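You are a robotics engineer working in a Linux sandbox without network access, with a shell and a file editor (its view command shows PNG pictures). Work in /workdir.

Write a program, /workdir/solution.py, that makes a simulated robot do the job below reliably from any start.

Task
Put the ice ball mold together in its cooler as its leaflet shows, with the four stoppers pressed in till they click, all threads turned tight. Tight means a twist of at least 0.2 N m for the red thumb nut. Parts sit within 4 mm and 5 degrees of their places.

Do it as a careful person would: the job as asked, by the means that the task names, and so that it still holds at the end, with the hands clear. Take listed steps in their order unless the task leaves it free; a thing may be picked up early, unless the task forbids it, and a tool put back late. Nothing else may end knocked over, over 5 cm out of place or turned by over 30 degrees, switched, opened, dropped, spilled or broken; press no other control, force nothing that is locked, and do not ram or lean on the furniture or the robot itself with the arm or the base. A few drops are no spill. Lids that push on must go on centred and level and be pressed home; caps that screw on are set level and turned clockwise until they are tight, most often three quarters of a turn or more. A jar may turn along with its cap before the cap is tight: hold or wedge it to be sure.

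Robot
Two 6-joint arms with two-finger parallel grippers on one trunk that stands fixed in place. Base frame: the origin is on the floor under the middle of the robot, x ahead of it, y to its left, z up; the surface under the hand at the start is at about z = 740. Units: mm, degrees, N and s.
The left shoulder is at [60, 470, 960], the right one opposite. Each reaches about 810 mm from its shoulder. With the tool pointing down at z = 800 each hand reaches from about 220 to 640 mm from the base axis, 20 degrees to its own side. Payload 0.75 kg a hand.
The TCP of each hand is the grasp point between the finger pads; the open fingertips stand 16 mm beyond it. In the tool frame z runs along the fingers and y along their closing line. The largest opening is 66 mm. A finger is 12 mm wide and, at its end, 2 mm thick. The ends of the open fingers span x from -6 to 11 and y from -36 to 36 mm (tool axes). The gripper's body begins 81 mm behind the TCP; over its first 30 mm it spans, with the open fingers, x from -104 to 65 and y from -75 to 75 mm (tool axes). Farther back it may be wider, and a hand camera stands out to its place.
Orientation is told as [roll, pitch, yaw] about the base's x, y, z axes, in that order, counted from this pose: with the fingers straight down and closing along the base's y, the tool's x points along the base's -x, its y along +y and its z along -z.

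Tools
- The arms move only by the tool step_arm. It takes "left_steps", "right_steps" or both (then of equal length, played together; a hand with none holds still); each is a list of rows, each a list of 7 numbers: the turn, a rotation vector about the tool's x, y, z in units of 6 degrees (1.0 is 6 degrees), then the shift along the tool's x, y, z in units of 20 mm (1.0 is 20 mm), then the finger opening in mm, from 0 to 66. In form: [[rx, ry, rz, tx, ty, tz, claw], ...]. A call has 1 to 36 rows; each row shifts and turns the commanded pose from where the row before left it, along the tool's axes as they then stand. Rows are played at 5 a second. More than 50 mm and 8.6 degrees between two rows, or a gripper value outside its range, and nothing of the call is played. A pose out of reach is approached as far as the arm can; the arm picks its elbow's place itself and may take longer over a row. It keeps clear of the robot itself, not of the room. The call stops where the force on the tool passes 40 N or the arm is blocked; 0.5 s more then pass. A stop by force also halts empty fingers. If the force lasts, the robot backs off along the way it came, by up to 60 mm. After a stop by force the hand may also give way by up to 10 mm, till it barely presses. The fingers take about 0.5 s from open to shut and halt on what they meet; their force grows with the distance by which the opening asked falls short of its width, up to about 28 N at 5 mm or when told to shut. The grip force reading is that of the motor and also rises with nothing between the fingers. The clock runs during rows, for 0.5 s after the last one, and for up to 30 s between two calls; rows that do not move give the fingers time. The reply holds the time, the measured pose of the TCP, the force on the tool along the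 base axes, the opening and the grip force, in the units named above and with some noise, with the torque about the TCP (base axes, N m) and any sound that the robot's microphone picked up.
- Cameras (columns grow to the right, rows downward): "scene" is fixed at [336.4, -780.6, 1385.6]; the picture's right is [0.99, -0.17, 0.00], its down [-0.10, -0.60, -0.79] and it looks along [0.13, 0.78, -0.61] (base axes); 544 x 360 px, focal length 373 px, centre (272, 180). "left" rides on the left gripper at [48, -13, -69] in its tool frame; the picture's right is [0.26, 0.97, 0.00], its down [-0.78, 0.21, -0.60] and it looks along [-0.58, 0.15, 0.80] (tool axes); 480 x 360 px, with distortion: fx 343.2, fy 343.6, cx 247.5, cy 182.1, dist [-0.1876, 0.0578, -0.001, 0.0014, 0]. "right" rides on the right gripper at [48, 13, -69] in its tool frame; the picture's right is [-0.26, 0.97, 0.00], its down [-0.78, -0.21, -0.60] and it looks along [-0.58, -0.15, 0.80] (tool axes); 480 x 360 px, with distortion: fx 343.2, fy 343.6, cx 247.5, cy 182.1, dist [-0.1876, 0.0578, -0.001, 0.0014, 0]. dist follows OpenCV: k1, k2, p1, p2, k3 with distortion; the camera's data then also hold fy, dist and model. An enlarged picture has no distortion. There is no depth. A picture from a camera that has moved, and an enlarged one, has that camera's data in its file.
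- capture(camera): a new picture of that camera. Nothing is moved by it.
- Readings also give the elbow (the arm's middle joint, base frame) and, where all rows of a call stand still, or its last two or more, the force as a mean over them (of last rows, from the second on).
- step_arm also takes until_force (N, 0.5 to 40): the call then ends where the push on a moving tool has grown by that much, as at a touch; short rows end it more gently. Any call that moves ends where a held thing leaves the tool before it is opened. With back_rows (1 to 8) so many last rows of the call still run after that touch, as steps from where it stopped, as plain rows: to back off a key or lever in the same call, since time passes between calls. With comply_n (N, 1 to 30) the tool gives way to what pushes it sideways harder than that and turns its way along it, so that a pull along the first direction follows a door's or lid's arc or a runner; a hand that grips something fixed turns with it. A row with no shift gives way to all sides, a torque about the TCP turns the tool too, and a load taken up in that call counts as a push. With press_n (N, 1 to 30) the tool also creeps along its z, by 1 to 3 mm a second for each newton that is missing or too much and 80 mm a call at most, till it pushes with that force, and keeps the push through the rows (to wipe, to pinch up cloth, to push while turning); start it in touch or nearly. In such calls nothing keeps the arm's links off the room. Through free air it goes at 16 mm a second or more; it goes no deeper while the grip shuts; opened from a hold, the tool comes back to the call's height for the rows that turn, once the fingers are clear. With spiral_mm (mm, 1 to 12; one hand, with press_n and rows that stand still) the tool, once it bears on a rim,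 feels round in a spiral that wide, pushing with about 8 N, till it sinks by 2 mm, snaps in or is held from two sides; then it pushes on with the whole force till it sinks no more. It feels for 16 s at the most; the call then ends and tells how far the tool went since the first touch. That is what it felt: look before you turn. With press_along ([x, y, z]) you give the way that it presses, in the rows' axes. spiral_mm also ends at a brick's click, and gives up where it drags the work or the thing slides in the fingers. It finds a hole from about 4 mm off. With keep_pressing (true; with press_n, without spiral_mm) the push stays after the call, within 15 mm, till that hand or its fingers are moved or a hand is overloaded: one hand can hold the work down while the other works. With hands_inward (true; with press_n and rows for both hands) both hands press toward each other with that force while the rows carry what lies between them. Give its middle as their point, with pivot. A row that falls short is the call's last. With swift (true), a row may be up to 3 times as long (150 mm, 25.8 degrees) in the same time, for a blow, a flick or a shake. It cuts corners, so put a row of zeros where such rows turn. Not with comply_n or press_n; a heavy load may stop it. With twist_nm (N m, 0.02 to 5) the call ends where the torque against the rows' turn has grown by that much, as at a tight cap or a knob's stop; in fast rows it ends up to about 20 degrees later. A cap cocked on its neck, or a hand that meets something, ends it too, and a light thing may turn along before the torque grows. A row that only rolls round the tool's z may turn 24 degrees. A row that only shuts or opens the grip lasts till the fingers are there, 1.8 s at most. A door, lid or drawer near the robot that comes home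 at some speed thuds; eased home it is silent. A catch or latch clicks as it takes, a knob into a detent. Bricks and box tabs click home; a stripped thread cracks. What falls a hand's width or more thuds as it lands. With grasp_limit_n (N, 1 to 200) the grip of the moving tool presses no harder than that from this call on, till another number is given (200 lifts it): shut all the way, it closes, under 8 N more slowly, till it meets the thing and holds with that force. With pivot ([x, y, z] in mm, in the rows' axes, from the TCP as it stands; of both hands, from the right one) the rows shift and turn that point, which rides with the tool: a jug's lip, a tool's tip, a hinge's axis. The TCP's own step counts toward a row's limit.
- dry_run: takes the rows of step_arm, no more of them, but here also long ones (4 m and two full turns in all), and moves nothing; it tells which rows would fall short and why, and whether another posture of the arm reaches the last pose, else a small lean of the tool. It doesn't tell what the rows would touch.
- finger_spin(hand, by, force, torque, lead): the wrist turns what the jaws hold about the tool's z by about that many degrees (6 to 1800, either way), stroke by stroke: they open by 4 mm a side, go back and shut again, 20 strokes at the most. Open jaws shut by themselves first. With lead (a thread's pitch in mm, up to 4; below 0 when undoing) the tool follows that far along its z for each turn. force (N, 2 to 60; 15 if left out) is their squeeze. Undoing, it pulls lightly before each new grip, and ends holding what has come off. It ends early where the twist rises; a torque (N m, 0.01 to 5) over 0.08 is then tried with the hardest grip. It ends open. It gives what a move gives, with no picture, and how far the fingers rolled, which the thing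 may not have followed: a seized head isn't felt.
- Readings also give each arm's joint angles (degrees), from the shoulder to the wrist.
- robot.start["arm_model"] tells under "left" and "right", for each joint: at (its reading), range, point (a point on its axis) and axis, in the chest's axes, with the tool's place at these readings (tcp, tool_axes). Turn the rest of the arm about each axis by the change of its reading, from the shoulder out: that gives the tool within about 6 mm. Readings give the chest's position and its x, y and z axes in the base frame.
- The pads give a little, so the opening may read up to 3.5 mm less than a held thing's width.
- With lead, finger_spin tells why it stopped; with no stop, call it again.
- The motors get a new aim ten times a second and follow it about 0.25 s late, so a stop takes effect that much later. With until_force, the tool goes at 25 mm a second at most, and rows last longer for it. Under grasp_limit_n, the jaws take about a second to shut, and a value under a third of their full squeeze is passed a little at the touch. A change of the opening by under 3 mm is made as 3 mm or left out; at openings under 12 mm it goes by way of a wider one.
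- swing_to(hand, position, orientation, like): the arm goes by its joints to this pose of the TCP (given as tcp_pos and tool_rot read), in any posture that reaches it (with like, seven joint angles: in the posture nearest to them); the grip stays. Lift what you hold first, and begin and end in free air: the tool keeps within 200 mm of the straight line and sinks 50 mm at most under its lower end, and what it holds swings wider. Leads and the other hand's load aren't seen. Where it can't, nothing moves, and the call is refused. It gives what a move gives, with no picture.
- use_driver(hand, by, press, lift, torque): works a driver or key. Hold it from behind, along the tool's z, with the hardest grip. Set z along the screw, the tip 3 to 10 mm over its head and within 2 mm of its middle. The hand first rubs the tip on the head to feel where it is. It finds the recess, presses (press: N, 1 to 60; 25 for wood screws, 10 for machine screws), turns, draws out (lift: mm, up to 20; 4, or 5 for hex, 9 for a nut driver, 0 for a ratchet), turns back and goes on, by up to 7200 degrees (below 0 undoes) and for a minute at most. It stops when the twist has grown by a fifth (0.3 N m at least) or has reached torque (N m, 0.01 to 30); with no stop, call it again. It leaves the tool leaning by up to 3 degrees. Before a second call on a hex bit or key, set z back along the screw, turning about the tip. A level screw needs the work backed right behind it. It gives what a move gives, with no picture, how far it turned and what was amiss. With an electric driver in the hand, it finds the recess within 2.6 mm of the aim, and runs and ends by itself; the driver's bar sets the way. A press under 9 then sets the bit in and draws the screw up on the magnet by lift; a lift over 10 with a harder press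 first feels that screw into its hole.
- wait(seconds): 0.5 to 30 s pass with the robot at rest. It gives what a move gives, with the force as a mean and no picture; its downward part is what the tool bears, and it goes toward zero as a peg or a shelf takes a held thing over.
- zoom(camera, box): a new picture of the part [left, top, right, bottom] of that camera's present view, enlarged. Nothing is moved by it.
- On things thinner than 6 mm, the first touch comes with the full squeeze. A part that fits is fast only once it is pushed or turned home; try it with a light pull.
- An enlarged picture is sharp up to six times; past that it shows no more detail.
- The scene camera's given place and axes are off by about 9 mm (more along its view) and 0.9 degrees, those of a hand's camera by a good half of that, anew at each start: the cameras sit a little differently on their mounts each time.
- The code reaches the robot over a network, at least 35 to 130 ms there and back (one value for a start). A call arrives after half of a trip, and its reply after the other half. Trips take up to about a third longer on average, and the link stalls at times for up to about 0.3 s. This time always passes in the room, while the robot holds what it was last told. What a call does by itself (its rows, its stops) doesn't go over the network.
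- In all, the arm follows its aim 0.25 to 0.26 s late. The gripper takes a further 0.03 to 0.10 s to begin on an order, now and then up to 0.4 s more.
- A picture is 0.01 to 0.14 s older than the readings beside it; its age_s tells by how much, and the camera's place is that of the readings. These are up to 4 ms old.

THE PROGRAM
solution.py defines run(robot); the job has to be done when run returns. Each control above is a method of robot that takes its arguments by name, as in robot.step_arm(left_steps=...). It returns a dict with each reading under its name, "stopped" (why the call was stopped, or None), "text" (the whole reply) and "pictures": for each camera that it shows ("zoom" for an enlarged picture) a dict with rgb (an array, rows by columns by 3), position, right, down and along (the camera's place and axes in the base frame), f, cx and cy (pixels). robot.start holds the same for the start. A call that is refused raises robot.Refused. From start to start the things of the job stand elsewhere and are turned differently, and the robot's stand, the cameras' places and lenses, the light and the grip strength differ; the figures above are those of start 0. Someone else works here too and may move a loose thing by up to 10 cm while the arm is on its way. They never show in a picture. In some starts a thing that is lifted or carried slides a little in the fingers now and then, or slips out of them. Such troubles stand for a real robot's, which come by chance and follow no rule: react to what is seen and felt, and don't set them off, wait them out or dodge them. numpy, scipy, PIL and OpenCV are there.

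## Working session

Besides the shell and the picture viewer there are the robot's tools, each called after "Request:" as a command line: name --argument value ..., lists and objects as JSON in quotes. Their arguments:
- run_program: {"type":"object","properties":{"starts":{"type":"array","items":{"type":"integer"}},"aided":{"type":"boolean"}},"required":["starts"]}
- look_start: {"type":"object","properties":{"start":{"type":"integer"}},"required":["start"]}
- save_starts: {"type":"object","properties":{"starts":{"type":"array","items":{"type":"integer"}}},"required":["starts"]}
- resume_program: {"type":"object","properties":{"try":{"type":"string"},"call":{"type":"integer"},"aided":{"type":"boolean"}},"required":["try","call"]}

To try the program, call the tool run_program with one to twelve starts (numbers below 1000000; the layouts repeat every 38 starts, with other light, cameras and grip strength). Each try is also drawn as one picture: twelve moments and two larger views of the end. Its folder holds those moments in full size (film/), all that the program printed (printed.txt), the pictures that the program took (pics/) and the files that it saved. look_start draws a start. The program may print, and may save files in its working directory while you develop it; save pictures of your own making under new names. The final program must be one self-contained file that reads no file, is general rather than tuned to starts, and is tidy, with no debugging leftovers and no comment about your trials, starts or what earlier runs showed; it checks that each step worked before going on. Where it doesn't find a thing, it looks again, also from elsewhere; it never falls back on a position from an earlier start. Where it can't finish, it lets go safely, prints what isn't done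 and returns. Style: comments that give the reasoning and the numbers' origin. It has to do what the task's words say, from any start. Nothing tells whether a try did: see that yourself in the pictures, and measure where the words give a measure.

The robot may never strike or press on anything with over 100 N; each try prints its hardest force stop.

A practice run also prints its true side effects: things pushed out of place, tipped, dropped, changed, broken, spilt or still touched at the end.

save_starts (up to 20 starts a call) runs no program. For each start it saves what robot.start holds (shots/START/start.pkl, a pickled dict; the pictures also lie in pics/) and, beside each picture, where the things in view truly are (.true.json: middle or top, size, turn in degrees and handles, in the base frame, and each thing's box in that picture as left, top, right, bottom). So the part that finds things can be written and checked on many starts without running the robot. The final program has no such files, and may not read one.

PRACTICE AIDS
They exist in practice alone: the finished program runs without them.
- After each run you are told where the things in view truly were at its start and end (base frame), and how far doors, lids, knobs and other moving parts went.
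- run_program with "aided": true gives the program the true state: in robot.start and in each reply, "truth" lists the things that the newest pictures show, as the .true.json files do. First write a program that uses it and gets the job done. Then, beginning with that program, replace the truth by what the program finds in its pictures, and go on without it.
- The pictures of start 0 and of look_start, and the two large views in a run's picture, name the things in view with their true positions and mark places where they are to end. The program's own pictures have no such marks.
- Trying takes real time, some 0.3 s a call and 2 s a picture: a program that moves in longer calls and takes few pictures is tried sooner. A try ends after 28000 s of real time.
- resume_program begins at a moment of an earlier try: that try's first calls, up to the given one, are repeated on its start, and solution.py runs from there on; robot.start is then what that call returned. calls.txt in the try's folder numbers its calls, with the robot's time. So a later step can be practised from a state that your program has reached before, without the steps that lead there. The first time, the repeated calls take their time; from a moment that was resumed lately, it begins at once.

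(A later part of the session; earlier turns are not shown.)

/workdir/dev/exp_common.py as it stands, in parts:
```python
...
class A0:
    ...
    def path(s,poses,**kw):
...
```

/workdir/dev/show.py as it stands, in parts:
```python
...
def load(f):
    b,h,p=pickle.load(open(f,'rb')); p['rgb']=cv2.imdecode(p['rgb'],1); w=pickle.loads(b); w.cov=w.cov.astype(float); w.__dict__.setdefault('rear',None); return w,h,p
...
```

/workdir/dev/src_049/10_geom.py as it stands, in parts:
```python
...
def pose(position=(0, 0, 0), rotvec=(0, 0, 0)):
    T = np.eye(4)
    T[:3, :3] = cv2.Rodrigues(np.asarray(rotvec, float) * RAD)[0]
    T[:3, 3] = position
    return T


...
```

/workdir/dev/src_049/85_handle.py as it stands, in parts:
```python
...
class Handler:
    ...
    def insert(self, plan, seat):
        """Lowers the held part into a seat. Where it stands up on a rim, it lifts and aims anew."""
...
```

Request:
run_program --starts '[347,348,351,352,353,356,358,362,364,369,371,374]'

```text
start 347: the program ran to its end; ended at 1571 s after 1096 calls; force stops 0; side effects: none; picture: runs/049_start347/film.png
truly, at the start (base frame, mm): mold cooler middle [517.0, 89.0, 768.0], turned -5.0 degrees; water pan middle [361.0, -113.0, 763.0], turned -87.0 degrees; mold carrier middle [524.0, -104.0, 789.0], turned -87.0 degrees; blue mold cup middle [357.0, 435.0, 766.0], turned -91.0 degrees; white mold dome middle [437.0, 434.0, 770.0], turned -91.0 degrees; blue mold cup middle [356.0, 368.0, 766.0], turned -91.0 degrees; white mold dome middle [436.0, 367.0, 770.0], turned -91.0 degrees; blue mold cup middle [356.0, 301.0, 766.0], turned -91.0 degrees; white mold dome middle [436.0, 300.0, 770.0], turned -91.0 degrees; blue mold cup middle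 [338.0, 203.0, 766.0], turned -131.0 degrees; white mold dome middle [435.0, 233.0, 770.0], turned -91.0 degrees; clamp plate middle [335.0, -277.0, 761.0], turned 162.0 degrees; cooler hood middle [523.0, -294.0, 808.0], turned -87.0 degrees; orange stopper middle [528.0, 460.0, 756.0], turned -72.0 degrees; orange stopper middle [530.0, 389.0, 756.0], turned 169.0 degrees; orange stopper middle [537.0, 312.0, 756.0], turned -102.0 degrees
truly, at the end (base frame, mm): mold cooler middle [341.0, 76.0, 768.0], turned 1.0 degrees; white mold dome middle [306.0, 111.0, 832.0], turned 175.0 degrees; white mold dome middle [374.0, 112.0, 832.0], turned -56.0 degrees; white mold dome middle [375.0, 44.0, 832.0], turned -74.0 degrees; white mold dome middle [307.0, 43.0, 832.0], turned 84.0 degrees; cooler hood middle [341.0, 76.0, 848.0], turned -179.0 degrees; orange stopper middle [306.0, 111.0, 858.0], turned -136.0 degrees; orange stopper middle [374.0, 112.0, 858.0], turned 23.0 degrees; orange stopper middle [307.0, 43.0, 858.0], turned -148.0 degrees; orange stopper middle [375.0, 44.0, 858.0], turned -137.0 degrees; red thumb nut middle [342.0, 15.0, 854.0], turned 12.0 degrees; red thumb nut middle [340.0, 137.0, 854.0], turned -180.0 degrees; folded green t-shirt middle [439.0, -579.0, 769.0], turned -89.0 degrees; folded green t-shirt middle [456.0, -574.0, 749.0], turned -91.0 degrees; mold board middle [436.0, 334.0, 749.0], turned -91.0 degrees; cooler parts board middle [448.0, -208.0, 744.0], turned -87.0 degrees
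DONE

start 348: the program ran to its end; ended at 1480 s after 1057 calls; force stops 0; side effects: none; picture: runs/049_start348/film.png
truly, at the start (base frame, mm): mold cooler middle [544.0, 95.0, 768.0], turned -92.0 degrees; water pan middle [434.0, -102.0, 763.0], turned -91.0 degrees; mold carrier middle [598.0, -105.0, 789.0], turned -91.0 degrees; blue mold cup middle [425.0, 440.0, 766.0], turned -90.0 degrees; white mold dome middle [505.0, 440.0, 770.0], turned -90.0 degrees; blue mold cup middle [425.0, 373.0, 766.0], turned -90.0 degrees; white mold dome middle [505.0, 373.0, 770.0], turned -90.0 degrees; blue mold cup middle [425.0, 306.0, 766.0], turned -90.0 degrees; white mold dome middle [505.0, 306.0, 770.0], turned -90.0 degrees; blue mold cup middle [425.0, 239.0, 766.0], turned -90.0 degrees; white mold dome middle [505.0, 239.0, 770.0], turned -90.0 degrees; clamp plate middle [392.0, -286.0, 761.0], turned -80.0 degrees; cooler hood middle [583.0, -294.0, 808.0], turned -91.0 degrees; orange stopper middle [556.0, 450.0, 756.0], turned -165.0 degrees; orange stopper middle [585.0, 410.0, 761.0], turned -90.0 degrees; orange stopper middle [585.0, 368.0, 761.0], turned -90.0 degrees
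truly, at the end (base frame, mm): mold cooler middle [383.0, 80.0, 768.0], turned -89.0 degrees; blue mold cup middle [416.0, 48.0, 799.0], turned 151.0 degrees; white mold dome middle [415.0, 117.0, 832.0], turned -88.0 degrees; blue mold cup middle [348.0, 47.0, 799.0], turned 34.0 degrees; white mold dome middle [416.0, 48.0, 832.0], turned -89.0 degrees; blue mold cup middle [416.0, 116.0, 799.0], turned 70.0 degrees; white mold dome middle [348.0, 48.0, 832.0], turned -136.0 degrees; blue mold cup middle [348.0, 115.0, 799.0], turned 96.0 degrees; white mold dome middle [348.0, 116.0, 832.0], turned -174.0 degrees; cooler hood middle [383.0, 80.0, 848.0], turned -89.0 degrees; orange stopper middle [348.0, 116.0, 857.0], turned -132.0 degrees; orange stopper middle [415.0, 117.0, 857.0], turned -46.0 degrees; orange stopper middle [348.0, 48.0, 857.0], turned 91.0 degrees; orange stopper middle [416.0, 48.0, 858.0], turned 106.0 degrees; red thumb nut middle [382.0, 142.0, 854.0], turned -30.0 degrees; red thumb nut middle [383.0, 20.0, 854.0], turned 35.0 degrees
DONE

start 351: the program ran to its end; ended at 1640 s after 1126 calls; force stops 0; side effects: none; picture: runs/049_start351/film.png
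truly, at the start (base frame, mm): mold cooler middle [505.0, 30.0, 768.0], turned -90.0 degrees; water pan middle [385.0, -166.0, 763.0], turned -69.0 degrees; mold carrier middle [576.0, -182.0, 789.0], turned -102.0 degrees; blue mold cup middle [425.0, 390.0, 766.0], turned -90.0 degrees; white mold dome middle [505.0, 390.0, 770.0], turned -90.0 degrees; blue mold cup middle [425.0, 323.0, 766.0], turned -90.0 degrees; white mold dome middle [505.0, 323.0, 770.0], turned -90.0 degrees; blue mold cup middle [425.0, 256.0, 766.0], turned -90.0 degrees; white mold dome middle [505.0, 256.0, 770.0], turned -90.0 degrees; blue mold cup middle [418.0, 160.0, 766.0], turned -88.0 degrees; white mold dome middle [505.0, 189.0, 770.0], turned -90.0 degrees; clamp plate middle [403.0, -365.0, 761.0], turned -90.0 degrees; cooler hood middle [575.0, -365.0, 808.0], turned -90.0 degrees; orange stopper middle [560.0, 426.0, 756.0], turned 180.0 degrees; orange stopper middle [585.0, 360.0, 761.0], turned -90.0 degrees; orange stopper middle [600.0, 308.0, 756.0], turned 173.0 degrees
truly, at the end (base frame, mm): mold cooler middle [395.0, 26.0, 768.0], turned -89.0 degrees; water pan middle [396.0, 27.0, 765.0], turned 91.0 degrees; blue mold cup middle [360.0, 61.0, 799.0], turned 75.0 degrees; white mold dome middle [360.0, 61.0, 832.0], turned -45.0 degrees; blue mold cup middle [361.0, -8.0, 799.0], turned 143.0 degrees; white mold dome middle [361.0, -9.0, 832.0], turned 78.0 degrees; blue mold cup middle [429.0, -6.0, 799.0], turned 56.0 degrees; white mold dome middle [428.0, 62.0, 832.0], turned 94.0 degrees; blue mold cup middle [429.0, 62.0, 799.0], turned -89.0 degrees; white mold dome middle [429.0, -6.0, 832.0], turned -122.0 degrees; cooler hood middle [395.0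, 26.0, 848.0], turned -89.0 degrees; orange stopper middle [361.0, -9.0, 857.0], turned 59.0 degrees; orange stopper middle [360.0, 61.0, 858.0], turned -123.0 degrees; orange stopper middle [429.0, -6.0, 857.0], turned -120.0 degrees; red thumb nut middle [394.0, 88.0, 854.0], turned -122.0 degrees; red thumb nut middle [395.0, -34.0, 854.0], turned 139.0 degrees
DONE

start 352: the program ran to its end; ended at 1604 s after 1077 calls; force stops 1, the hardest at 40 N; side effects: none; picture: runs/049_start352/film.png
truly, at the start (base frame, mm): mold cooler middle [468.0, 35.0, 768.0], turned -89.0 degrees; water pan middle [383.0, -156.0, 763.0], turned -91.0 degrees; mold carrier middle [547.0, -159.0, 789.0], turned -91.0 degrees; blue mold cup middle [356.0, 383.0, 766.0], turned -93.0 degrees; white mold dome middle [436.0, 379.0, 770.0], turned -93.0 degrees; blue mold cup middle [352.0, 316.0, 766.0], turned -93.0 degrees; white mold dome middle [432.0, 312.0, 770.0], turned -93.0 degrees; blue mold cup middle [348.0, 249.0, 766.0], turned -93.0 degrees; white mold dome middle [428.0, 245.0, 770.0], turned -93.0 degrees; blue mold cup middle [345.0, 182.0, 766.0], turned -93.0 degrees; white mold dome middle [425.0, 178.0, 770.0], turned -93.0 degrees; clamp plate middle [351.0, -303.0, 761.0], turned 10.0 degrees; cooler hood middle [531.0, -349.0, 808.0], turned -91.0 degrees; orange stopper middle [505.0, 440.0, 748.0], turned -119.0 degrees; orange stopper middle [514.0, 344.0, 761.0], turned -93.0 degrees; orange stopper middle [512.0, 302.0, 761.0], turned -93.0 degrees
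truly, at the end (base frame, mm): mold cooler middle [343.0, 26.0, 768.0], turned -90.0 degrees; blue mold cup middle [377.0, 61.0, 799.0], turned -25.0 degrees; white mold dome middle [377.0, -6.0, 832.0], turned -131.0 degrees; white mold dome middle [377.0, 62.0, 832.0], turned 52.0 degrees; white mold dome middle [309.0, 61.0, 832.0], turned -141.0 degrees; white mold dome middle [309.0, -8.0, 832.0], turned 133.0 degrees; cooler hood middle [343.0, 25.0, 848.0], turned -180.0 degrees; orange stopper middle [309.0, 61.0, 857.0], turned 163.0 degrees; orange stopper middle [377.0, 62.0, 857.0], turned 64.0 degrees; orange stopper middle [377.0, -6.0, 857.0], turned -23.0 degrees; orange stopper middle [309.0, -8.0, 857.0], turned 57.0 degrees; red thumb nut middle [343.0, 88.0, 854.0], turned -122.0 degrees; red thumb nut middle [343.0, -34.0, 854.0], turned 98.0 degrees; folded green t-shirt middle [439.0, -629.0, 769.0], turned -89.0 degrees; folded green t-shirt middle [456.0, -624.0, 749.0], turned -91.0 degrees; mold board middle [430.0, 279.0, 749.0], turned -93.0 degrees
DONE

start 353: the program ran to its end; ended at 1508 s after 1069 calls; force stops 0; side effects: none; picture: runs/049_start353/film.png
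truly, at the start (base frame, mm): mold cooler middle [464.0, 93.0, 768.0], turned -7.0 degrees; water pan middle [388.0, -121.0, 763.0], turned -89.0 degrees; mold carrier middle [552.0, -118.0, 789.0], turned -89.0 degrees; blue mold cup middle [375.0, 440.0, 766.0], turned -90.0 degrees; white mold dome middle [455.0, 440.0, 770.0], turned -90.0 degrees; blue mold cup middle [375.0, 373.0, 766.0], turned -90.0 degrees; white mold dome middle [455.0, 373.0, 770.0], turned -90.0 degrees; blue mold cup middle [375.0, 306.0, 766.0], turned -90.0 degrees; white mold dome middle [455.0, 306.0, 770.0], turned -90.0 degrees; blue mold cup middle [375.0, 239.0, 766.0], turned -90.0 degrees; white mold dome middle [455.0, 239.0, 770.0], turned -90.0 degrees; clamp plate middle [372.0, -312.0, 761.0], turned -89.0 degrees; cooler hood middle [544.0, -308.0, 808.0], turned -89.0 degrees; orange stopper middle [535.0, 452.0, 761.0], turned -90.0 degrees; orange stopper middle [535.0, 410.0, 761.0], turned -90.0 degrees; orange stopper middle [535.0, 368.0, 761.0], turned -90.0 degrees
truly, at the end (base frame, mm): mold cooler middle [334.0, 61.0, 768.0], turned 0.0 degrees; blue mold cup middle [299.0, 27.0, 799.0], turned 147.0 degrees; white mold dome middle [368.0, 27.0, 832.0], turned -47.0 degrees; blue mold cup middle [300.0, 94.0, 799.0], turned 67.0 degrees; white mold dome middle [368.0, 96.0, 832.0], turned 75.0 degrees; white mold dome middle [300.0, 95.0, 832.0], turned 89.0 degrees; white mold dome middle [299.0, 28.0, 832.0], turned 92.0 degrees; cooler hood middle [335.0, 60.0, 848.0], turned 0.0 degrees; orange stopper middle [368.0, 27.0, 857.0], turned -14.0 degrees; orange stopper middle [367.0, 96.0, 857.0], turned 117.0 degrees; orange stopper middle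 [299.0, 28.0, 857.0], turned 36.0 degrees; orange stopper middle [300.0, 95.0, 857.0], turned 57.0 degrees; red thumb nut middle [333.0, 0.0, 854.0], turned 152.0 degrees; folded green t-shirt middle [439.0, -579.0, 769.0], turned -89.0 degrees; folded green t-shirt middle [456.0, -574.0, 749.0], turned -91.0 degrees; mold board middle [455.0, 340.0, 749.0], turned -90.0 degrees
DONE

start 356: the program ran to its end; ended at 1643 s after 1107 calls; force stops 0; side effects: none; picture: runs/049_start356/film.png
truly, at the start (base frame, mm): mold cooler middle [455.0, -20.0, 768.0], turned -90.0 degrees; water pan middle [358.0, -208.0, 763.0], turned -88.0 degrees; mold carrier middle [532.0, -206.0, 789.0], turned 102.0 degrees; blue mold cup middle [375.0, 340.0, 766.0], turned -90.0 degrees; white mold dome middle [455.0, 340.0, 770.0], turned -90.0 degrees; blue mold cup middle [375.0, 273.0, 766.0], turned -90.0 degrees; white mold dome middle [455.0, 273.0, 770.0], turned -90.0 degrees; blue mold cup middle [375.0, 206.0, 766.0], turned -90.0 degrees; white mold dome middle [455.0, 206.0, 770.0], turned -90.0 degrees; blue mold cup middle [342.0, 115.0, 766.0], turned -109.0 degrees; white mold dome middle [471.0, 109.0, 770.0], turned 96.0 degrees; clamp plate middle [343.0, -398.0, 761.0], turned -88.0 degrees; cooler hood middle [515.0, -393.0, 808.0], turned -88.0 degrees; orange stopper middle [573.0, 446.0, 748.0], turned 92.0 degrees; orange stopper middle [535.0, 310.0, 761.0], turned -90.0 degrees; orange stopper middle [511.0, 275.0, 756.0], turned 174.0 degrees
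truly, at the end (base frame, mm): mold cooler middle [339.0, -14.0, 768.0], turned -92.0 degrees; blue mold cup middle [374.0, 19.0, 799.0], turned 1.0 degrees; white mold dome middle [373.0, 19.0, 832.0], turned -45.0 degrees; blue mold cup middle [303.0, -46.0, 799.0], turned -42.0 degrees; white mold dome middle [304.0, -46.0, 832.0], turned -123.0 degrees; blue mold cup middle [371.0, -49.0, 799.0], turned 56.0 degrees; white mold dome middle [305.0, 22.0, 832.0], turned 118.0 degrees; blue mold cup middle [305.0, 21.0, 799.0], turned -49.0 degrees; white mold dome middle [370.0, -49.0, 832.0], turned 76.0 degrees; cooler hood middle [339.0, -14.0, 848.0], turned 178.0 degrees; orange stopper middle [304.0, -46.0, 857.0], turned 68.0 degrees; orange stopper middle [305.0, 22.0, 857.0], turned 17.0 degrees; orange stopper middle [370.0, -49.0, 857.0], turned -71.0 degrees; red thumb nut middle [341.0, 47.0, 854.0], turned 39.0 degrees; red thumb nut middle [336.0, -75.0, 854.0], turned 65.0 degrees; folded green t-shirt middle [439.0, -679.0, 769.0], turned -89.0 degrees
DONE

start 358: the program ran to its end; ended at 1632 s after 1100 calls; force stops 1, the hardest at 40 N; side effects: none; picture: runs/049_start358/film.png
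truly, at the start (base frame, mm): mold cooler middle [500.0, -35.0, 768.0], turned -90.0 degrees; water pan middle [362.0, -221.0, 763.0], turned -91.0 degrees; mold carrier middle [526.0, -223.0, 789.0], turned -91.0 degrees; blue mold cup middle [375.0, 340.0, 766.0], turned -90.0 degrees; white mold dome middle [455.0, 340.0, 770.0], turned -90.0 degrees; blue mold cup middle [375.0, 273.0, 766.0], turned -90.0 degrees; white mold dome middle [455.0, 273.0, 770.0], turned -90.0 degrees; blue mold cup middle [375.0, 206.0, 766.0], turned -90.0 degrees; white mold dome middle [455.0, 206.0, 770.0], turned -90.0 degrees; blue mold cup middle [375.0, 139.0, 766.0], turned -90.0 degrees; white mold dome middle [455.0, 139.0, 770.0], turned -90.0 degrees; clamp plate middle [340.0, -411.0, 761.0], turned -91.0 degrees; cooler hood middle [512.0, -413.0, 808.0], turned -91.0 degrees; orange stopper middle [535.0, 352.0, 761.0], turned -90.0 degrees; orange stopper middle [535.0, 310.0, 761.0], turned -90.0 degrees; orange stopper middle [535.0, 268.0, 761.0], turned -90.0 degrees
truly, at the end (base frame, mm): mold cooler middle [341.0, 2.0, 768.0], turned -91.0 degrees; white mold dome middle [306.0, 38.0, 832.0], turned 103.0 degrees; white mold dome middle [304.0, -31.0, 832.0], turned -124.0 degrees; white mold dome middle [374.0, 37.0, 832.0], turned 92.0 degrees; white mold dome middle [373.0, -32.0, 832.0], turned -109.0 degrees; cooler hood middle [340.0, 2.0, 848.0], turned 89.0 degrees; orange stopper middle [373.0, -32.0, 857.0], turned 105.0 degrees; orange stopper middle [374.0, 37.0, 857.0], turned 57.0 degrees; orange stopper middle [306.0, 38.0, 858.0], turned 113.0 degrees; orange stopper middle [304.0, -31.0, 858.0], turned 22.0 degrees; red thumb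 nut middle [339.0, -58.0, 854.0], turned -65.0 degrees; cooler parts board middle [443.0, -322.0, 744.0], turned -91.0 degrees; folded green t-shirt middle [439.0, -679.0, 769.0], turned -89.0 degrees; folded green t-shirt middle [456.0, -674.0, 749.0], turned -91.0 degrees; mold board middle [455.0, 240.0, 749.0], turned -90.0 degrees
DONE

start 362: the program ran to its end; ended at 1591 s after 1124 calls; force stops 0; side effects: none; picture: runs/049_start362/film.png
truly, at the start (base frame, mm): mold cooler middle [523.0, 42.0, 768.0], turned 89.0 degrees; water pan middle [402.0, -153.0, 763.0], turned 95.0 degrees; mold carrier middle [608.0, -144.0, 789.0], turned -88.0 degrees; blue mold cup middle [425.0, 390.0, 766.0], turned -90.0 degrees; white mold dome middle [505.0, 390.0, 770.0], turned -90.0 degrees; blue mold cup middle [425.0, 323.0, 766.0], turned -90.0 degrees; white mold dome middle [505.0, 323.0, 770.0], turned -90.0 degrees; blue mold cup middle [425.0, 256.0, 766.0], turned -90.0 degrees; white mold dome middle [505.0, 256.0, 770.0], turned -90.0 degrees; blue mold cup middle [425.0, 189.0, 766.0], turned -90.0 degrees; white mold dome middle [505.0, 189.0, 770.0], turned -90.0 degrees; clamp plate middle [405.0, -350.0, 761.0], turned -168.0 degrees; cooler hood middle [605.0, -335.0, 808.0], turned -88.0 degrees; orange stopper middle [593.0, 423.0, 756.0], turned 44.0 degrees; orange stopper middle [585.0, 360.0, 761.0], turned -90.0 degrees; orange stopper middle [585.0, 318.0, 761.0], turned -90.0 degrees
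truly, at the end (base frame, mm): mold cooler middle [384.0, 30.0, 768.0], turned 90.0 degrees; mold carrier middle [384.0, 31.0, 821.0], turned -89.0 degrees; blue mold cup middle [418.0, 65.0, 799.0], turned -105.0 degrees; white mold dome middle [417.0, 65.0, 832.0], turned -133.0 degrees; blue mold cup middle [350.0, 65.0, 799.0], turned 82.0 degrees; white mold dome middle [350.0, -4.0, 832.0], turned -115.0 degrees; blue mold cup middle [350.0, -4.0, 799.0], turned 146.0 degrees; white mold dome middle [349.0, 66.0, 832.0], turned 114.0 degrees; blue mold cup middle [420.0, -2.0, 799.0], turned -105.0 degrees; white mold dome middle [420.0, -1.0, 832.0], turned -117.0 degrees; cooler hood middle [383.0, 30.0, 848.0], turned -90.0 degrees; orange stopper middle [349.0, 66.0, 857.0], turned 42.0 degrees; orange stopper middle [350.0, -4.0, 857.0], turned -144.0 degrees; orange stopper middle [417.0, 65.0, 858.0], turned 85.0 degrees; orange stopper middle [420.0, -1.0, 857.0], turned -54.0 degrees; red thumb nut middle [384.0, 92.0, 854.0], turned -15.0 degrees
DONE

start 364: the program ran to its end; ended at 1524 s after 1089 calls; force stops 0; side effects: none; picture: runs/049_start364/film.png
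truly, at the start (base frame, mm): mold cooler middle [521.0, 36.0, 768.0], turned -92.0 degrees; water pan middle [416.0, -154.0, 763.0], turned 99.0 degrees; mold carrier middle [595.0, -167.0, 789.0], turned -90.0 degrees; blue mold cup middle [413.0, 385.0, 766.0], turned -89.0 degrees; white mold dome middle [493.0, 386.0, 770.0], turned -89.0 degrees; blue mold cup middle [414.0, 318.0, 766.0], turned -89.0 degrees; white mold dome middle [494.0, 319.0, 770.0], turned -89.0 degrees; blue mold cup middle [415.0, 251.0, 766.0], turned -89.0 degrees; white mold dome middle [495.0, 252.0, 770.0], turned -89.0 degrees; blue mold cup middle [416.0, 184.0, 766.0], turned -89.0 degrees; white mold dome middle [496.0, 185.0, 770.0], turned -89.0 degrees; clamp plate middle [401.0, -307.0, 761.0], turned -179.0 degrees; cooler hood middle [582.0, -357.0, 808.0], turned -90.0 degrees; orange stopper middle [592.0, 408.0, 756.0], turned 127.0 degrees; orange stopper middle [573.0, 357.0, 761.0], turned -89.0 degrees; orange stopper middle [590.0, 321.0, 756.0], turned 129.0 degrees
truly, at the end (base frame, mm): mold cooler middle [383.0, 25.0, 768.0], turned -89.0 degrees; blue mold cup middle [348.0, 58.0, 799.0], turned 65.0 degrees; white mold dome middle [416.0, 60.0, 832.0], turned -147.0 degrees; blue mold cup middle [349.0, -10.0, 799.0], turned 150.0 degrees; white mold dome middle [348.0, 59.0, 832.0], turned 60.0 degrees; blue mold cup middle [416.0, 60.0, 799.0], turned -107.0 degrees; white mold dome middle [348.0, -10.0, 832.0], turned -101.0 degrees; blue mold cup middle [418.0, -8.0, 799.0], turned -104.0 degrees; white mold dome middle [418.0, -8.0, 832.0], turned -104.0 degrees; cooler hood middle [382.0, 26.0, 848.0], turned 1.0 degrees; orange stopper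 middle [416.0, 60.0, 857.0], turned 58.0 degrees; orange stopper middle [348.0, -10.0, 857.0], turned -5.0 degrees; orange stopper middle [348.0, 59.0, 857.0], turned 43.0 degrees; orange stopper middle [418.0, -8.0, 857.0], turned -73.0 degrees; red thumb nut middle [381.0, 86.0, 854.0], turned 151.0 degrees; red thumb nut middle [383.0, -36.0, 854.0], turned -15.0 degrees
DONE

start 369: the program ran to its end; ended at 1933 s after 1214 calls; force stops 0; side effects: none; picture: runs/049_start369/film.png
truly, at the start (base frame, mm): mold cooler middle [474.0, 33.0, 768.0], turned -92.0 degrees; water pan middle [403.0, -158.0, 763.0], turned -80.0 degrees; mold carrier middle [598.0, -167.0, 789.0], turned -89.0 degrees; blue mold cup middle [420.0, 385.0, 766.0], turned -86.0 degrees; white mold dome middle [500.0, 389.0, 770.0], turned -86.0 degrees; blue mold cup middle [424.0, 318.0, 766.0], turned -86.0 degrees; white mold dome middle [504.0, 323.0, 770.0], turned -86.0 degrees; blue mold cup middle [428.0, 251.0, 766.0], turned -86.0 degrees; white mold dome middle [508.0, 256.0, 770.0], turned -86.0 degrees; blue mold cup middle [432.0, 184.0, 766.0], turned -86.0 degrees; white mold dome middle [512.0, 189.0, 770.0], turned -86.0 degrees; clamp plate middle [371.0, -344.0, 761.0], turned 89.0 degrees; cooler hood middle [588.0, -357.0, 808.0], turned -89.0 degrees; orange stopper middle [579.0, 406.0, 761.0], turned -86.0 degrees; orange stopper middle [571.0, 269.0, 756.0], turned 115.0 degrees; orange stopper middle [559.0, 316.0, 756.0], turned 139.0 degrees
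truly, at the end (base frame, mm): blue mold cup middle [345.0, 54.0, 799.0], turned 72.0 degrees; white mold dome middle [344.0, -14.0, 832.0], turned 107.0 degrees; blue mold cup middle [414.0, 54.0, 799.0], turned 139.0 degrees; white mold dome middle [346.0, 54.0, 832.0], turned 139.0 degrees; blue mold cup middle [344.0, -13.0, 799.0], turned 145.0 degrees; white mold dome middle [414.0, 54.0, 832.0], turned 139.0 degrees; blue mold cup middle [412.0, -14.0, 799.0], turned 44.0 degrees; white mold dome middle [412.0, -14.0, 832.0], turned -115.0 degrees; cooler hood middle [378.0, 19.0, 848.0], turned 0.0 degrees; orange stopper middle [412.0, -14.0, 857.0], turned 77.0 degrees; orange stopper middle [344.0, -14.0, 857.0], turned -155.0 degrees; orange stopper middle [414.0, 54.0, 858.0], turned 55.0 degrees; orange stopper middle [346.0, 54.0, 858.0], turned -148.0 degrees; folded green t-shirt middle [489.0, -629.0, 769.0], turned -89.0 degrees; folded green t-shirt middle [506.0, -624.0, 749.0], turned -91.0 degrees; mold board middle [505.0, 290.0, 749.0], turned -86.0 degrees
DONE

start 371: the program ran to its end; ended at 1490 s after 1064 calls; force stops 0; side effects: none; picture: runs/049_start371/film.png
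truly, at the start (base frame, mm): mold cooler middle [448.0, 21.0, 768.0], turned -84.0 degrees; water pan middle [423.0, -175.0, 763.0], turned -90.0 degrees; mold carrier middle [587.0, -175.0, 789.0], turned -90.0 degrees; blue mold cup middle [412.0, 378.0, 766.0], turned -87.0 degrees; white mold dome middle [492.0, 382.0, 770.0], turned -87.0 degrees; blue mold cup middle [415.0, 311.0, 766.0], turned -87.0 degrees; white mold dome middle [495.0, 315.0, 770.0], turned -87.0 degrees; blue mold cup middle [419.0, 244.0, 766.0], turned -87.0 degrees; white mold dome middle [499.0, 248.0, 770.0], turned -87.0 degrees; blue mold cup middle [422.0, 177.0, 766.0], turned -87.0 degrees; white mold dome middle [502.0, 182.0, 770.0], turned -87.0 degrees; clamp plate middle [360.0, -345.0, 761.0], turned 105.0 degrees; cooler hood middle [575.0, -365.0, 808.0], turned -90.0 degrees; orange stopper middle [623.0, 444.0, 748.0], turned 47.0 degrees; orange stopper middle [573.0, 357.0, 761.0], turned -87.0 degrees; orange stopper middle [566.0, 170.0, 756.0], turned -98.0 degrees
truly, at the end (base frame, mm): mold cooler middle [394.0, 24.0, 768.0], turned -88.0 degrees; blue mold cup middle [427.0, 60.0, 799.0], turned -158.0 degrees; white mold dome middle [360.0, 58.0, 832.0], turned 78.0 degrees; blue mold cup middle [361.0, -10.0, 799.0], turned 134.0 degrees; white mold dome middle [361.0, -10.0, 832.0], turned -122.0 degrees; blue mold cup middle [429.0, -8.0, 799.0], turned 77.0 degrees; white mold dome middle [427.0, 60.0, 832.0], turned -104.0 degrees; blue mold cup middle [359.0, 58.0, 799.0], turned 84.0 degrees; white mold dome middle [430.0, -8.0, 832.0], turned -118.0 degrees; cooler hood middle [394.0, 24.0, 848.0], turned -88.0 degrees; orange stopper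 middle [430.0, -8.0, 857.0], turned -128.0 degrees; orange stopper middle [361.0, -10.0, 858.0], turned 173.0 degrees; orange stopper middle [360.0, 58.0, 858.0], turned -166.0 degrees; red thumb nut middle [392.0, 85.0, 854.0], turned -128.0 degrees; red thumb nut middle [396.0, -36.0, 854.0], turned 150.0 degrees; folded green t-shirt middle [489.0, -629.0, 769.0], turned -89.0 degrees
DONE

start 374: the program ran to its end; ended at 1512 s after 1015 calls; force stops 0; side effects: none; picture: runs/049_start374/film.png
truly, at the start (base frame, mm): mold cooler middle [455.0, 30.0, 768.0], turned -90.0 degrees; water pan middle [346.0, -160.0, 763.0], turned -90.0 degrees; mold carrier middle [510.0, -160.0, 789.0], turned -90.0 degrees; blue mold cup middle [375.0, 390.0, 766.0], turned -90.0 degrees; white mold dome middle [455.0, 390.0, 770.0], turned -90.0 degrees; blue mold cup middle [375.0, 323.0, 766.0], turned -90.0 degrees; white mold dome middle [455.0, 323.0, 770.0], turned -90.0 degrees; blue mold cup middle [375.0, 256.0, 766.0], turned -90.0 degrees; white mold dome middle [455.0, 256.0, 770.0], turned -90.0 degrees; blue mold cup middle [361.0, 165.0, 766.0], turned -23.0 degrees; white mold dome middle [473.0, 157.0, 770.0], turned 88.0 degrees; clamp plate middle [330.0, -318.0, 761.0], turned 2.0 degrees; cooler hood middle [499.0, -350.0, 808.0], turned -90.0 degrees; orange stopper middle [516.0, 426.0, 756.0], turned 161.0 degrees; orange stopper middle [535.0, 360.0, 761.0], turned -90.0 degrees; orange stopper middle [535.0, 318.0, 761.0], turned -90.0 degrees
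truly, at the end (base frame, mm): mold cooler middle [346.0, 23.0, 768.0], turned -90.0 degrees; water pan middle [346.0, 24.0, 765.0], turned -90.0 degrees; mold carrier middle [346.0, 24.0, 821.0], turned -91.0 degrees; blue mold cup middle [380.0, 57.0, 799.0], turned -2.0 degrees; white mold dome middle [311.0, -9.0, 832.0], turned -164.0 degrees; blue mold cup middle [312.0, 58.0, 799.0], turned 86.0 degrees; white mold dome middle [312.0, 58.0, 832.0], turned 106.0 degrees; blue mold cup middle [380.0, -12.0, 799.0], turned 55.0 degrees; white mold dome middle [380.0, 58.0, 832.0], turned 1.0 degrees; blue mold cup middle [311.0, -9.0, 799.0], turned -139.0 degrees; white mold dome middle [380.0, -12.0, 832.0], turned -161.0 degrees; cooler hood middle [345.0, 22.0, 848.0], turned 180.0 degrees; orange stopper middle [380.0, 58.0, 857.0], turned 88.0 degrees; orange stopper middle [380.0, -12.0, 857.0], turned -160.0 degrees; orange stopper middle [311.0, -9.0, 857.0], turned -149.0 degrees; red thumb nut middle [345.0, -37.0, 854.0], turned 95.0 degrees
DONE
```

```bash
cd /workdir/dev; export OMP_NUM_THREADS=1 OPENBLAS_NUM_THREADS=1; python3 st.py 49 | cut -c1-260 | tail -60
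```

```text
347 pan@125 x1 [2.01, 1.31, 0.96]; car@161 x1 [1.34, 0.27, 0.15]; hoo@1076 x2 [0.58, 3.3, 0.38] 
     W 13:0.21 13:0.35 13:0.16 8:0.36 6:0.35 6:0.43 | H 0.05 -0.14 0.06 0.01 0.22
348 pan@125 x1 [0.89, -1.03, 3.09]; hoo@1037 x2 [0.78, 3.05, 0.17] 
     W 13:0.19 13:0.07 13:0.13 13:0.34 13:0.44 13:0.16 6:0.55 6:0.56 | H 0.07 -0.1 0.13 0.03 0.36
351 uns@133; car@173 x2 [0.9, 0.27, 0.13]; hoo@1107 x3 [0.22, 3.48, 0.33] 
     W 13:0.09 13:0.10 13:0.06 13:0.17 6:0.49 13:0.09 6:0.53 6:0.46 | H 0.14 0.17 0.21 0.07 0.26
352 !368 the dome isn't where it was; hoo@1054 x3 [1.35, 2.54, 0.76] 
     W 13:0.19 13:0.10 13:0.19 13:0.26 6:0.38 8:0.48 13:0.37 6:0.40 6:0.46 | H -0.08 0.05 0.1 0.04 0.42
353 pan@123 x1 [2.45, -1.94, 1.66]; hoo@1049 x3 [0.79, 3.31, 0.36] 
     W 13:0.21 9:0.36 13:0.13 13:0.09 13:0.26 11:0.50 8:0.45 6:0.48 6:0.49 | H 0.17 -0.05 0.13 -0.03 0.68
356 pan@121 x1 [4.2, -5.45, 2.14]; !121 the water pan doesn't sit in its place; pan@159 x1 [3.01, 2.43, 2.97]; hoo@1089 x2 [0.28, 3.26, 1.33] 
     W 13:0.12 13:0.22 13:0.12 13:0.10 13:0.32 10:0.45 6:0.42 6:0.34 | H 0.21 0.03 0.13 0. 0.34
358 pan@128 x1 [2.31, 2.16, 2.5]; uns@191; cup@198 x1 [1.61, 0.15, 0.28]; uns@934; hoo@1076 x2 [0.37, 3.15, 0.41] 
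     W 13:0.12 13:0.13 13:0.12 6:0.34 13:0.17 10:0.37 6:0.39 8:0.43 6:0.40 6:0.46 | H 0.12 0.09 0.01 -0.06 0.63
362 !936 the fingers don't get down beside the stopper; hoo@1104 x2 [0.9, 3.05, 0.11] 
     W 13:0.07 13:0.08 6:0.46 13:0.08 6:0.44 13:0.18 13:0.28 6:0.42 6:0.55 | H -0.01 -0.02 0.02 0.03 0.37
364 pan@123 x1 [1.46, -0.08, 0.93]; cup@257 x1 [1.51, 0.03, 0.24]; hoo@1072 x2 [1.18, 3.2, 0.43] 
     W 13:0.21 13:0.10 13:0.12 9:0.53 6:0.63 6:0.55 | H 0.11 -0.13 0.17 -0.04 0.23
369 pan@228 x1 [2.18, 2.07, 1.38]; cup@387 x1 [1.38, 0.08, 0.18]; sto@913 x1 [0.19, 2.4, 0.2]; hoo@1197 x2 [1.08, 2.71, 0.6] 
     W 13:0.08 13:0.23 6:0.42 10:0.38 13:0.12 6:0.38 6:0.46 | H -0.03 0. 0.18 0.13 0.16
371 !74 the cooler isn't where it was; pan@135 x1 [2.36, 1.32, 0.64]; sto@940 x1 [2.34, -1.34, 3.73]; hoo@1045 x2 [0.42, 3.49, 0.14] 
     W 13:0.26 13:0.12 13:0.12 13:0.44 8:0.39 6:0.45 6:0.43 | H 0.12 0.07 0.1 0.04 0.44
374 car@154 x1 [1.43, 0.56, 0.07]; !212 the cup isn't where it was; hoo@997 x3 [1.25, 0.84, 0.55] 
     W 13:0.18 13:0.20 13:0.14 13:0.10 6:0.59 6:0.39 | H -0.17 0.76 0.01 0.02 0.09
```

View /workdir/runs/049_start347/film.png

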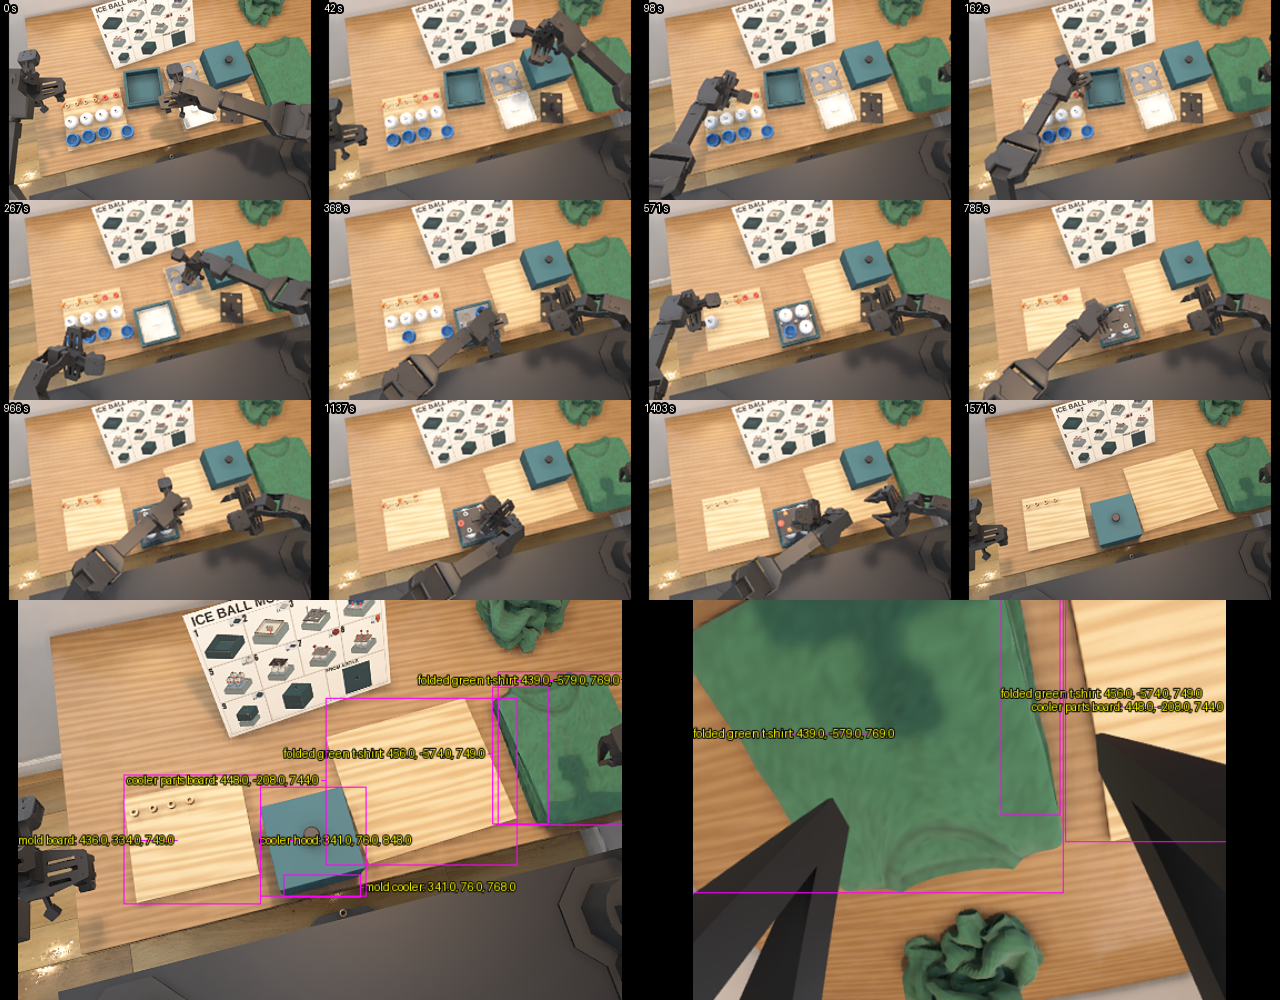

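```bash
cd /workdir/dev && cat lg; d=../runs/049_start374; grep -n -A22 "pressing a stopper" $d/log.txt | grep -v sees | cut -c1-170 | head -70; grep -n -i "heard\|snap\|click" $d/log.txt | head
```

```text
#!/bin/sh
# lg RUN START [pattern to drop]
grep -vE "sees|miss |down |load |try |height |press |above |stops so far|${3:-zzzz}" /workdir/runs/$(printf %03d $1)_start$2/log.txt | sed '/cpu /q' | cut -c1-190
632: 881 1324 == checkpoint 881 22 pressing a stopper home
635- 885 1333    height stopper [0.27 1.22 0.04]
636- 889 1338    press 6 [-0.28 -0.78 -1.73] [-10.7, -16.5, 1.0]
637- 890 1340    press 12 [-0.19 -0.71 -3.7 ] [5.2, 7.1, 8.5]
638- 891 1341    press 18 [-0.24 -1.01 -4.39] [5.7, 8.3, 14.0]
639- 892 1342   [step_arm] {'heard': 'snap'}
640- 892 1342    press 24 [-0.14 -1.09 -4.63] [3.5, 3.9, 18.0]
643- 896 1345    height stopper [ 0.17 -0.17  0.17]
644: 896 1345 == checkpoint 896 23 pressing a stopper home
647- 901 1360    height stopper [0.85 1.2  0.05]
648- 904 1365    press 6 [ 0.42  0.1  -1.25] [2.2, -5.5, 7.5]
649- 905 1366    press 12 [-0.06 -0.16 -1.88] [0.0, -1.0, 4.7]
650- 906 1367    press 18 [-0.25  0.38 -4.11] [2.9, -5.8, 10.7]
651- 907 1368   [step_arm] {'heard': 'snap'}
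652- 907 1368    press 24 [-0.26  0.11 -1.82] [-1.5, 3.7, 18.6]
655- 911 1371    height stopper [0.87 0.76 0.05]
656: 911 1371 == checkpoint 911 24 pressing a stopper home
659- 915 1379    height stopper [0.31 1.31 0.04]
660- 918 1383    press 6 [-0.34 -0.69 -1.13] [-2.7, 4.0, 3.2]
661- 919 1384    press 12 [-0.64  0.05 -2.94] [5.4, -6.9, 6.3]
662- 920 1385    press 18 [-1.37  0.3  -4.78] [-2.1, 1.6, 8.7]
663- 921 1387   [step_arm] {'heard': 'snap'}
664- 921 1387    press 24 [-1.21  0.12 -2.17] [-4.4, 4.3, 22.2]
667- 925 1390    height stopper [0.41 0.01 0.18]
668: 925 1390 == checkpoint 925 25 pressing a stopper home
671- 928 1392    height stopper [0.17 1.46 0.03]
672- 931 1397    press 6 [ 0.16 -0.26 -0.76] [1.0, -1.7, 6.9]
673- 932 1398    press 12 [-0.3  -0.06 -2.18] [0.8, -2.3, 5.7]
674- 933 1399    press 18 [-0.7   0.45 -4.52] [1.9, -2.5, 9.8]
675- 934 1400    press 24 [-0.89  0.31 -5.98] [-1.6, 1.6, 14.5]
676- 935 1401   [step_arm] {'heard': 'snap'}
677- 935 1401    press 30 [-0.75 -0.35 -2.44] [1.2, -3.4, 27.9]
680- 939 1405    height stopper [0.4  0.02 0.23]
681- 939 1405 == checkpoint 939 26 setting a hood in its place
682- 939 1405 plan hood right 0.8 [ 501.4  -344.92  748.38] 0 lean 20 20 to [342.7   29.66 789.23] 0
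683- 942 1415     miss dome share 0.44 sup 0.96 fill 0.04 sur 1
684- 942 1415     miss dome share 0.40 sup 0.98 fill 0.02 sur 0
685- 947 1423    took hood gap 30.9 [-0.93  0.23  0.22 -0.19 -0.2   0.14]
686- 949 1425    recover hood False 0.65 [0. 0. 0. 0. 0. 0.]
687- 949 1425    load hood False gap 30.9 [ 0.41  0.    0.08 -0.   -0.27  0.  ]
688- 952 1434    recover hood False 0.65 [0. 0. 0. 0. 0. 0.]
689- 952 1434    load hood False gap 30.9 [ 0.41  0.    0.08 -0.   -0.27  0.  ]
639: 892 1342   [step_arm] {'heard': 'snap'}
651: 907 1368   [step_arm] {'heard': 'snap'}
663: 921 1387   [step_arm] {'heard': 'snap'}
676: 935 1401   [step_arm] {'heard': 'snap'}
```

```bash
cd /workdir/dev && export OMP_NUM_THREADS=1 OPENBLAS_NUM_THREADS=1; cat > /tmp/t.py <<'E'
import sys; sys.path.insert(0,'/workdir/dev')
from show import *
for d in sorted(glob.glob('/workdir/runs/04[79]_start*')):
    m={}
    for f in sorted(glob.glob(d+'/g/*.pkl')):
        b,h,p=pickle.load(open(f,'rb')); w=pickle.loads(b)
        pl=w.all(PLATE)[0].seated; ho=w.all(HOOD)[0].holder or w.all(HOOD)[0].seated or norm(w.all(HOOD)[0].pose[:2,3]-w.all(COOLER)[0].pose[:2,3])<50 if w.all(HOOD)[0].pose is not None and w.all(COOLER)[0].pose is not None else 0
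        if ho: continue
        for t in w.all(*MOLD_HALVES):
            if t.seated and t.misses: k=(t.kind.name,pl); m[k]=max(m.get(k,(0,)),(t.misses,f[-8:-4]))
    print(d[-12:],m)
E
python3 /tmp/t.py
```

```text
047_start305 {('cup', False): (2, '0349')}
047_start312 {}
047_start316 {}
047_start319 {}
047_start322 {}
047_start323 {}
047_start325 {}
047_start327 {}
047_start328 {}
047_start329 {}
047_start330 {}
047_start332 {}
049_start347 {}
049_start348 {}
049_start351 {}
049_start352 {}
049_start353 {}
049_start356 {}
049_start358 {}
049_start362 {}
049_start364 {}
049_start369 {('dome', False): (1, '0515'), ('dome', True): (2, '0952')}
049_start371 {}
049_start374 {('dome', True): (1, '0793')}
```

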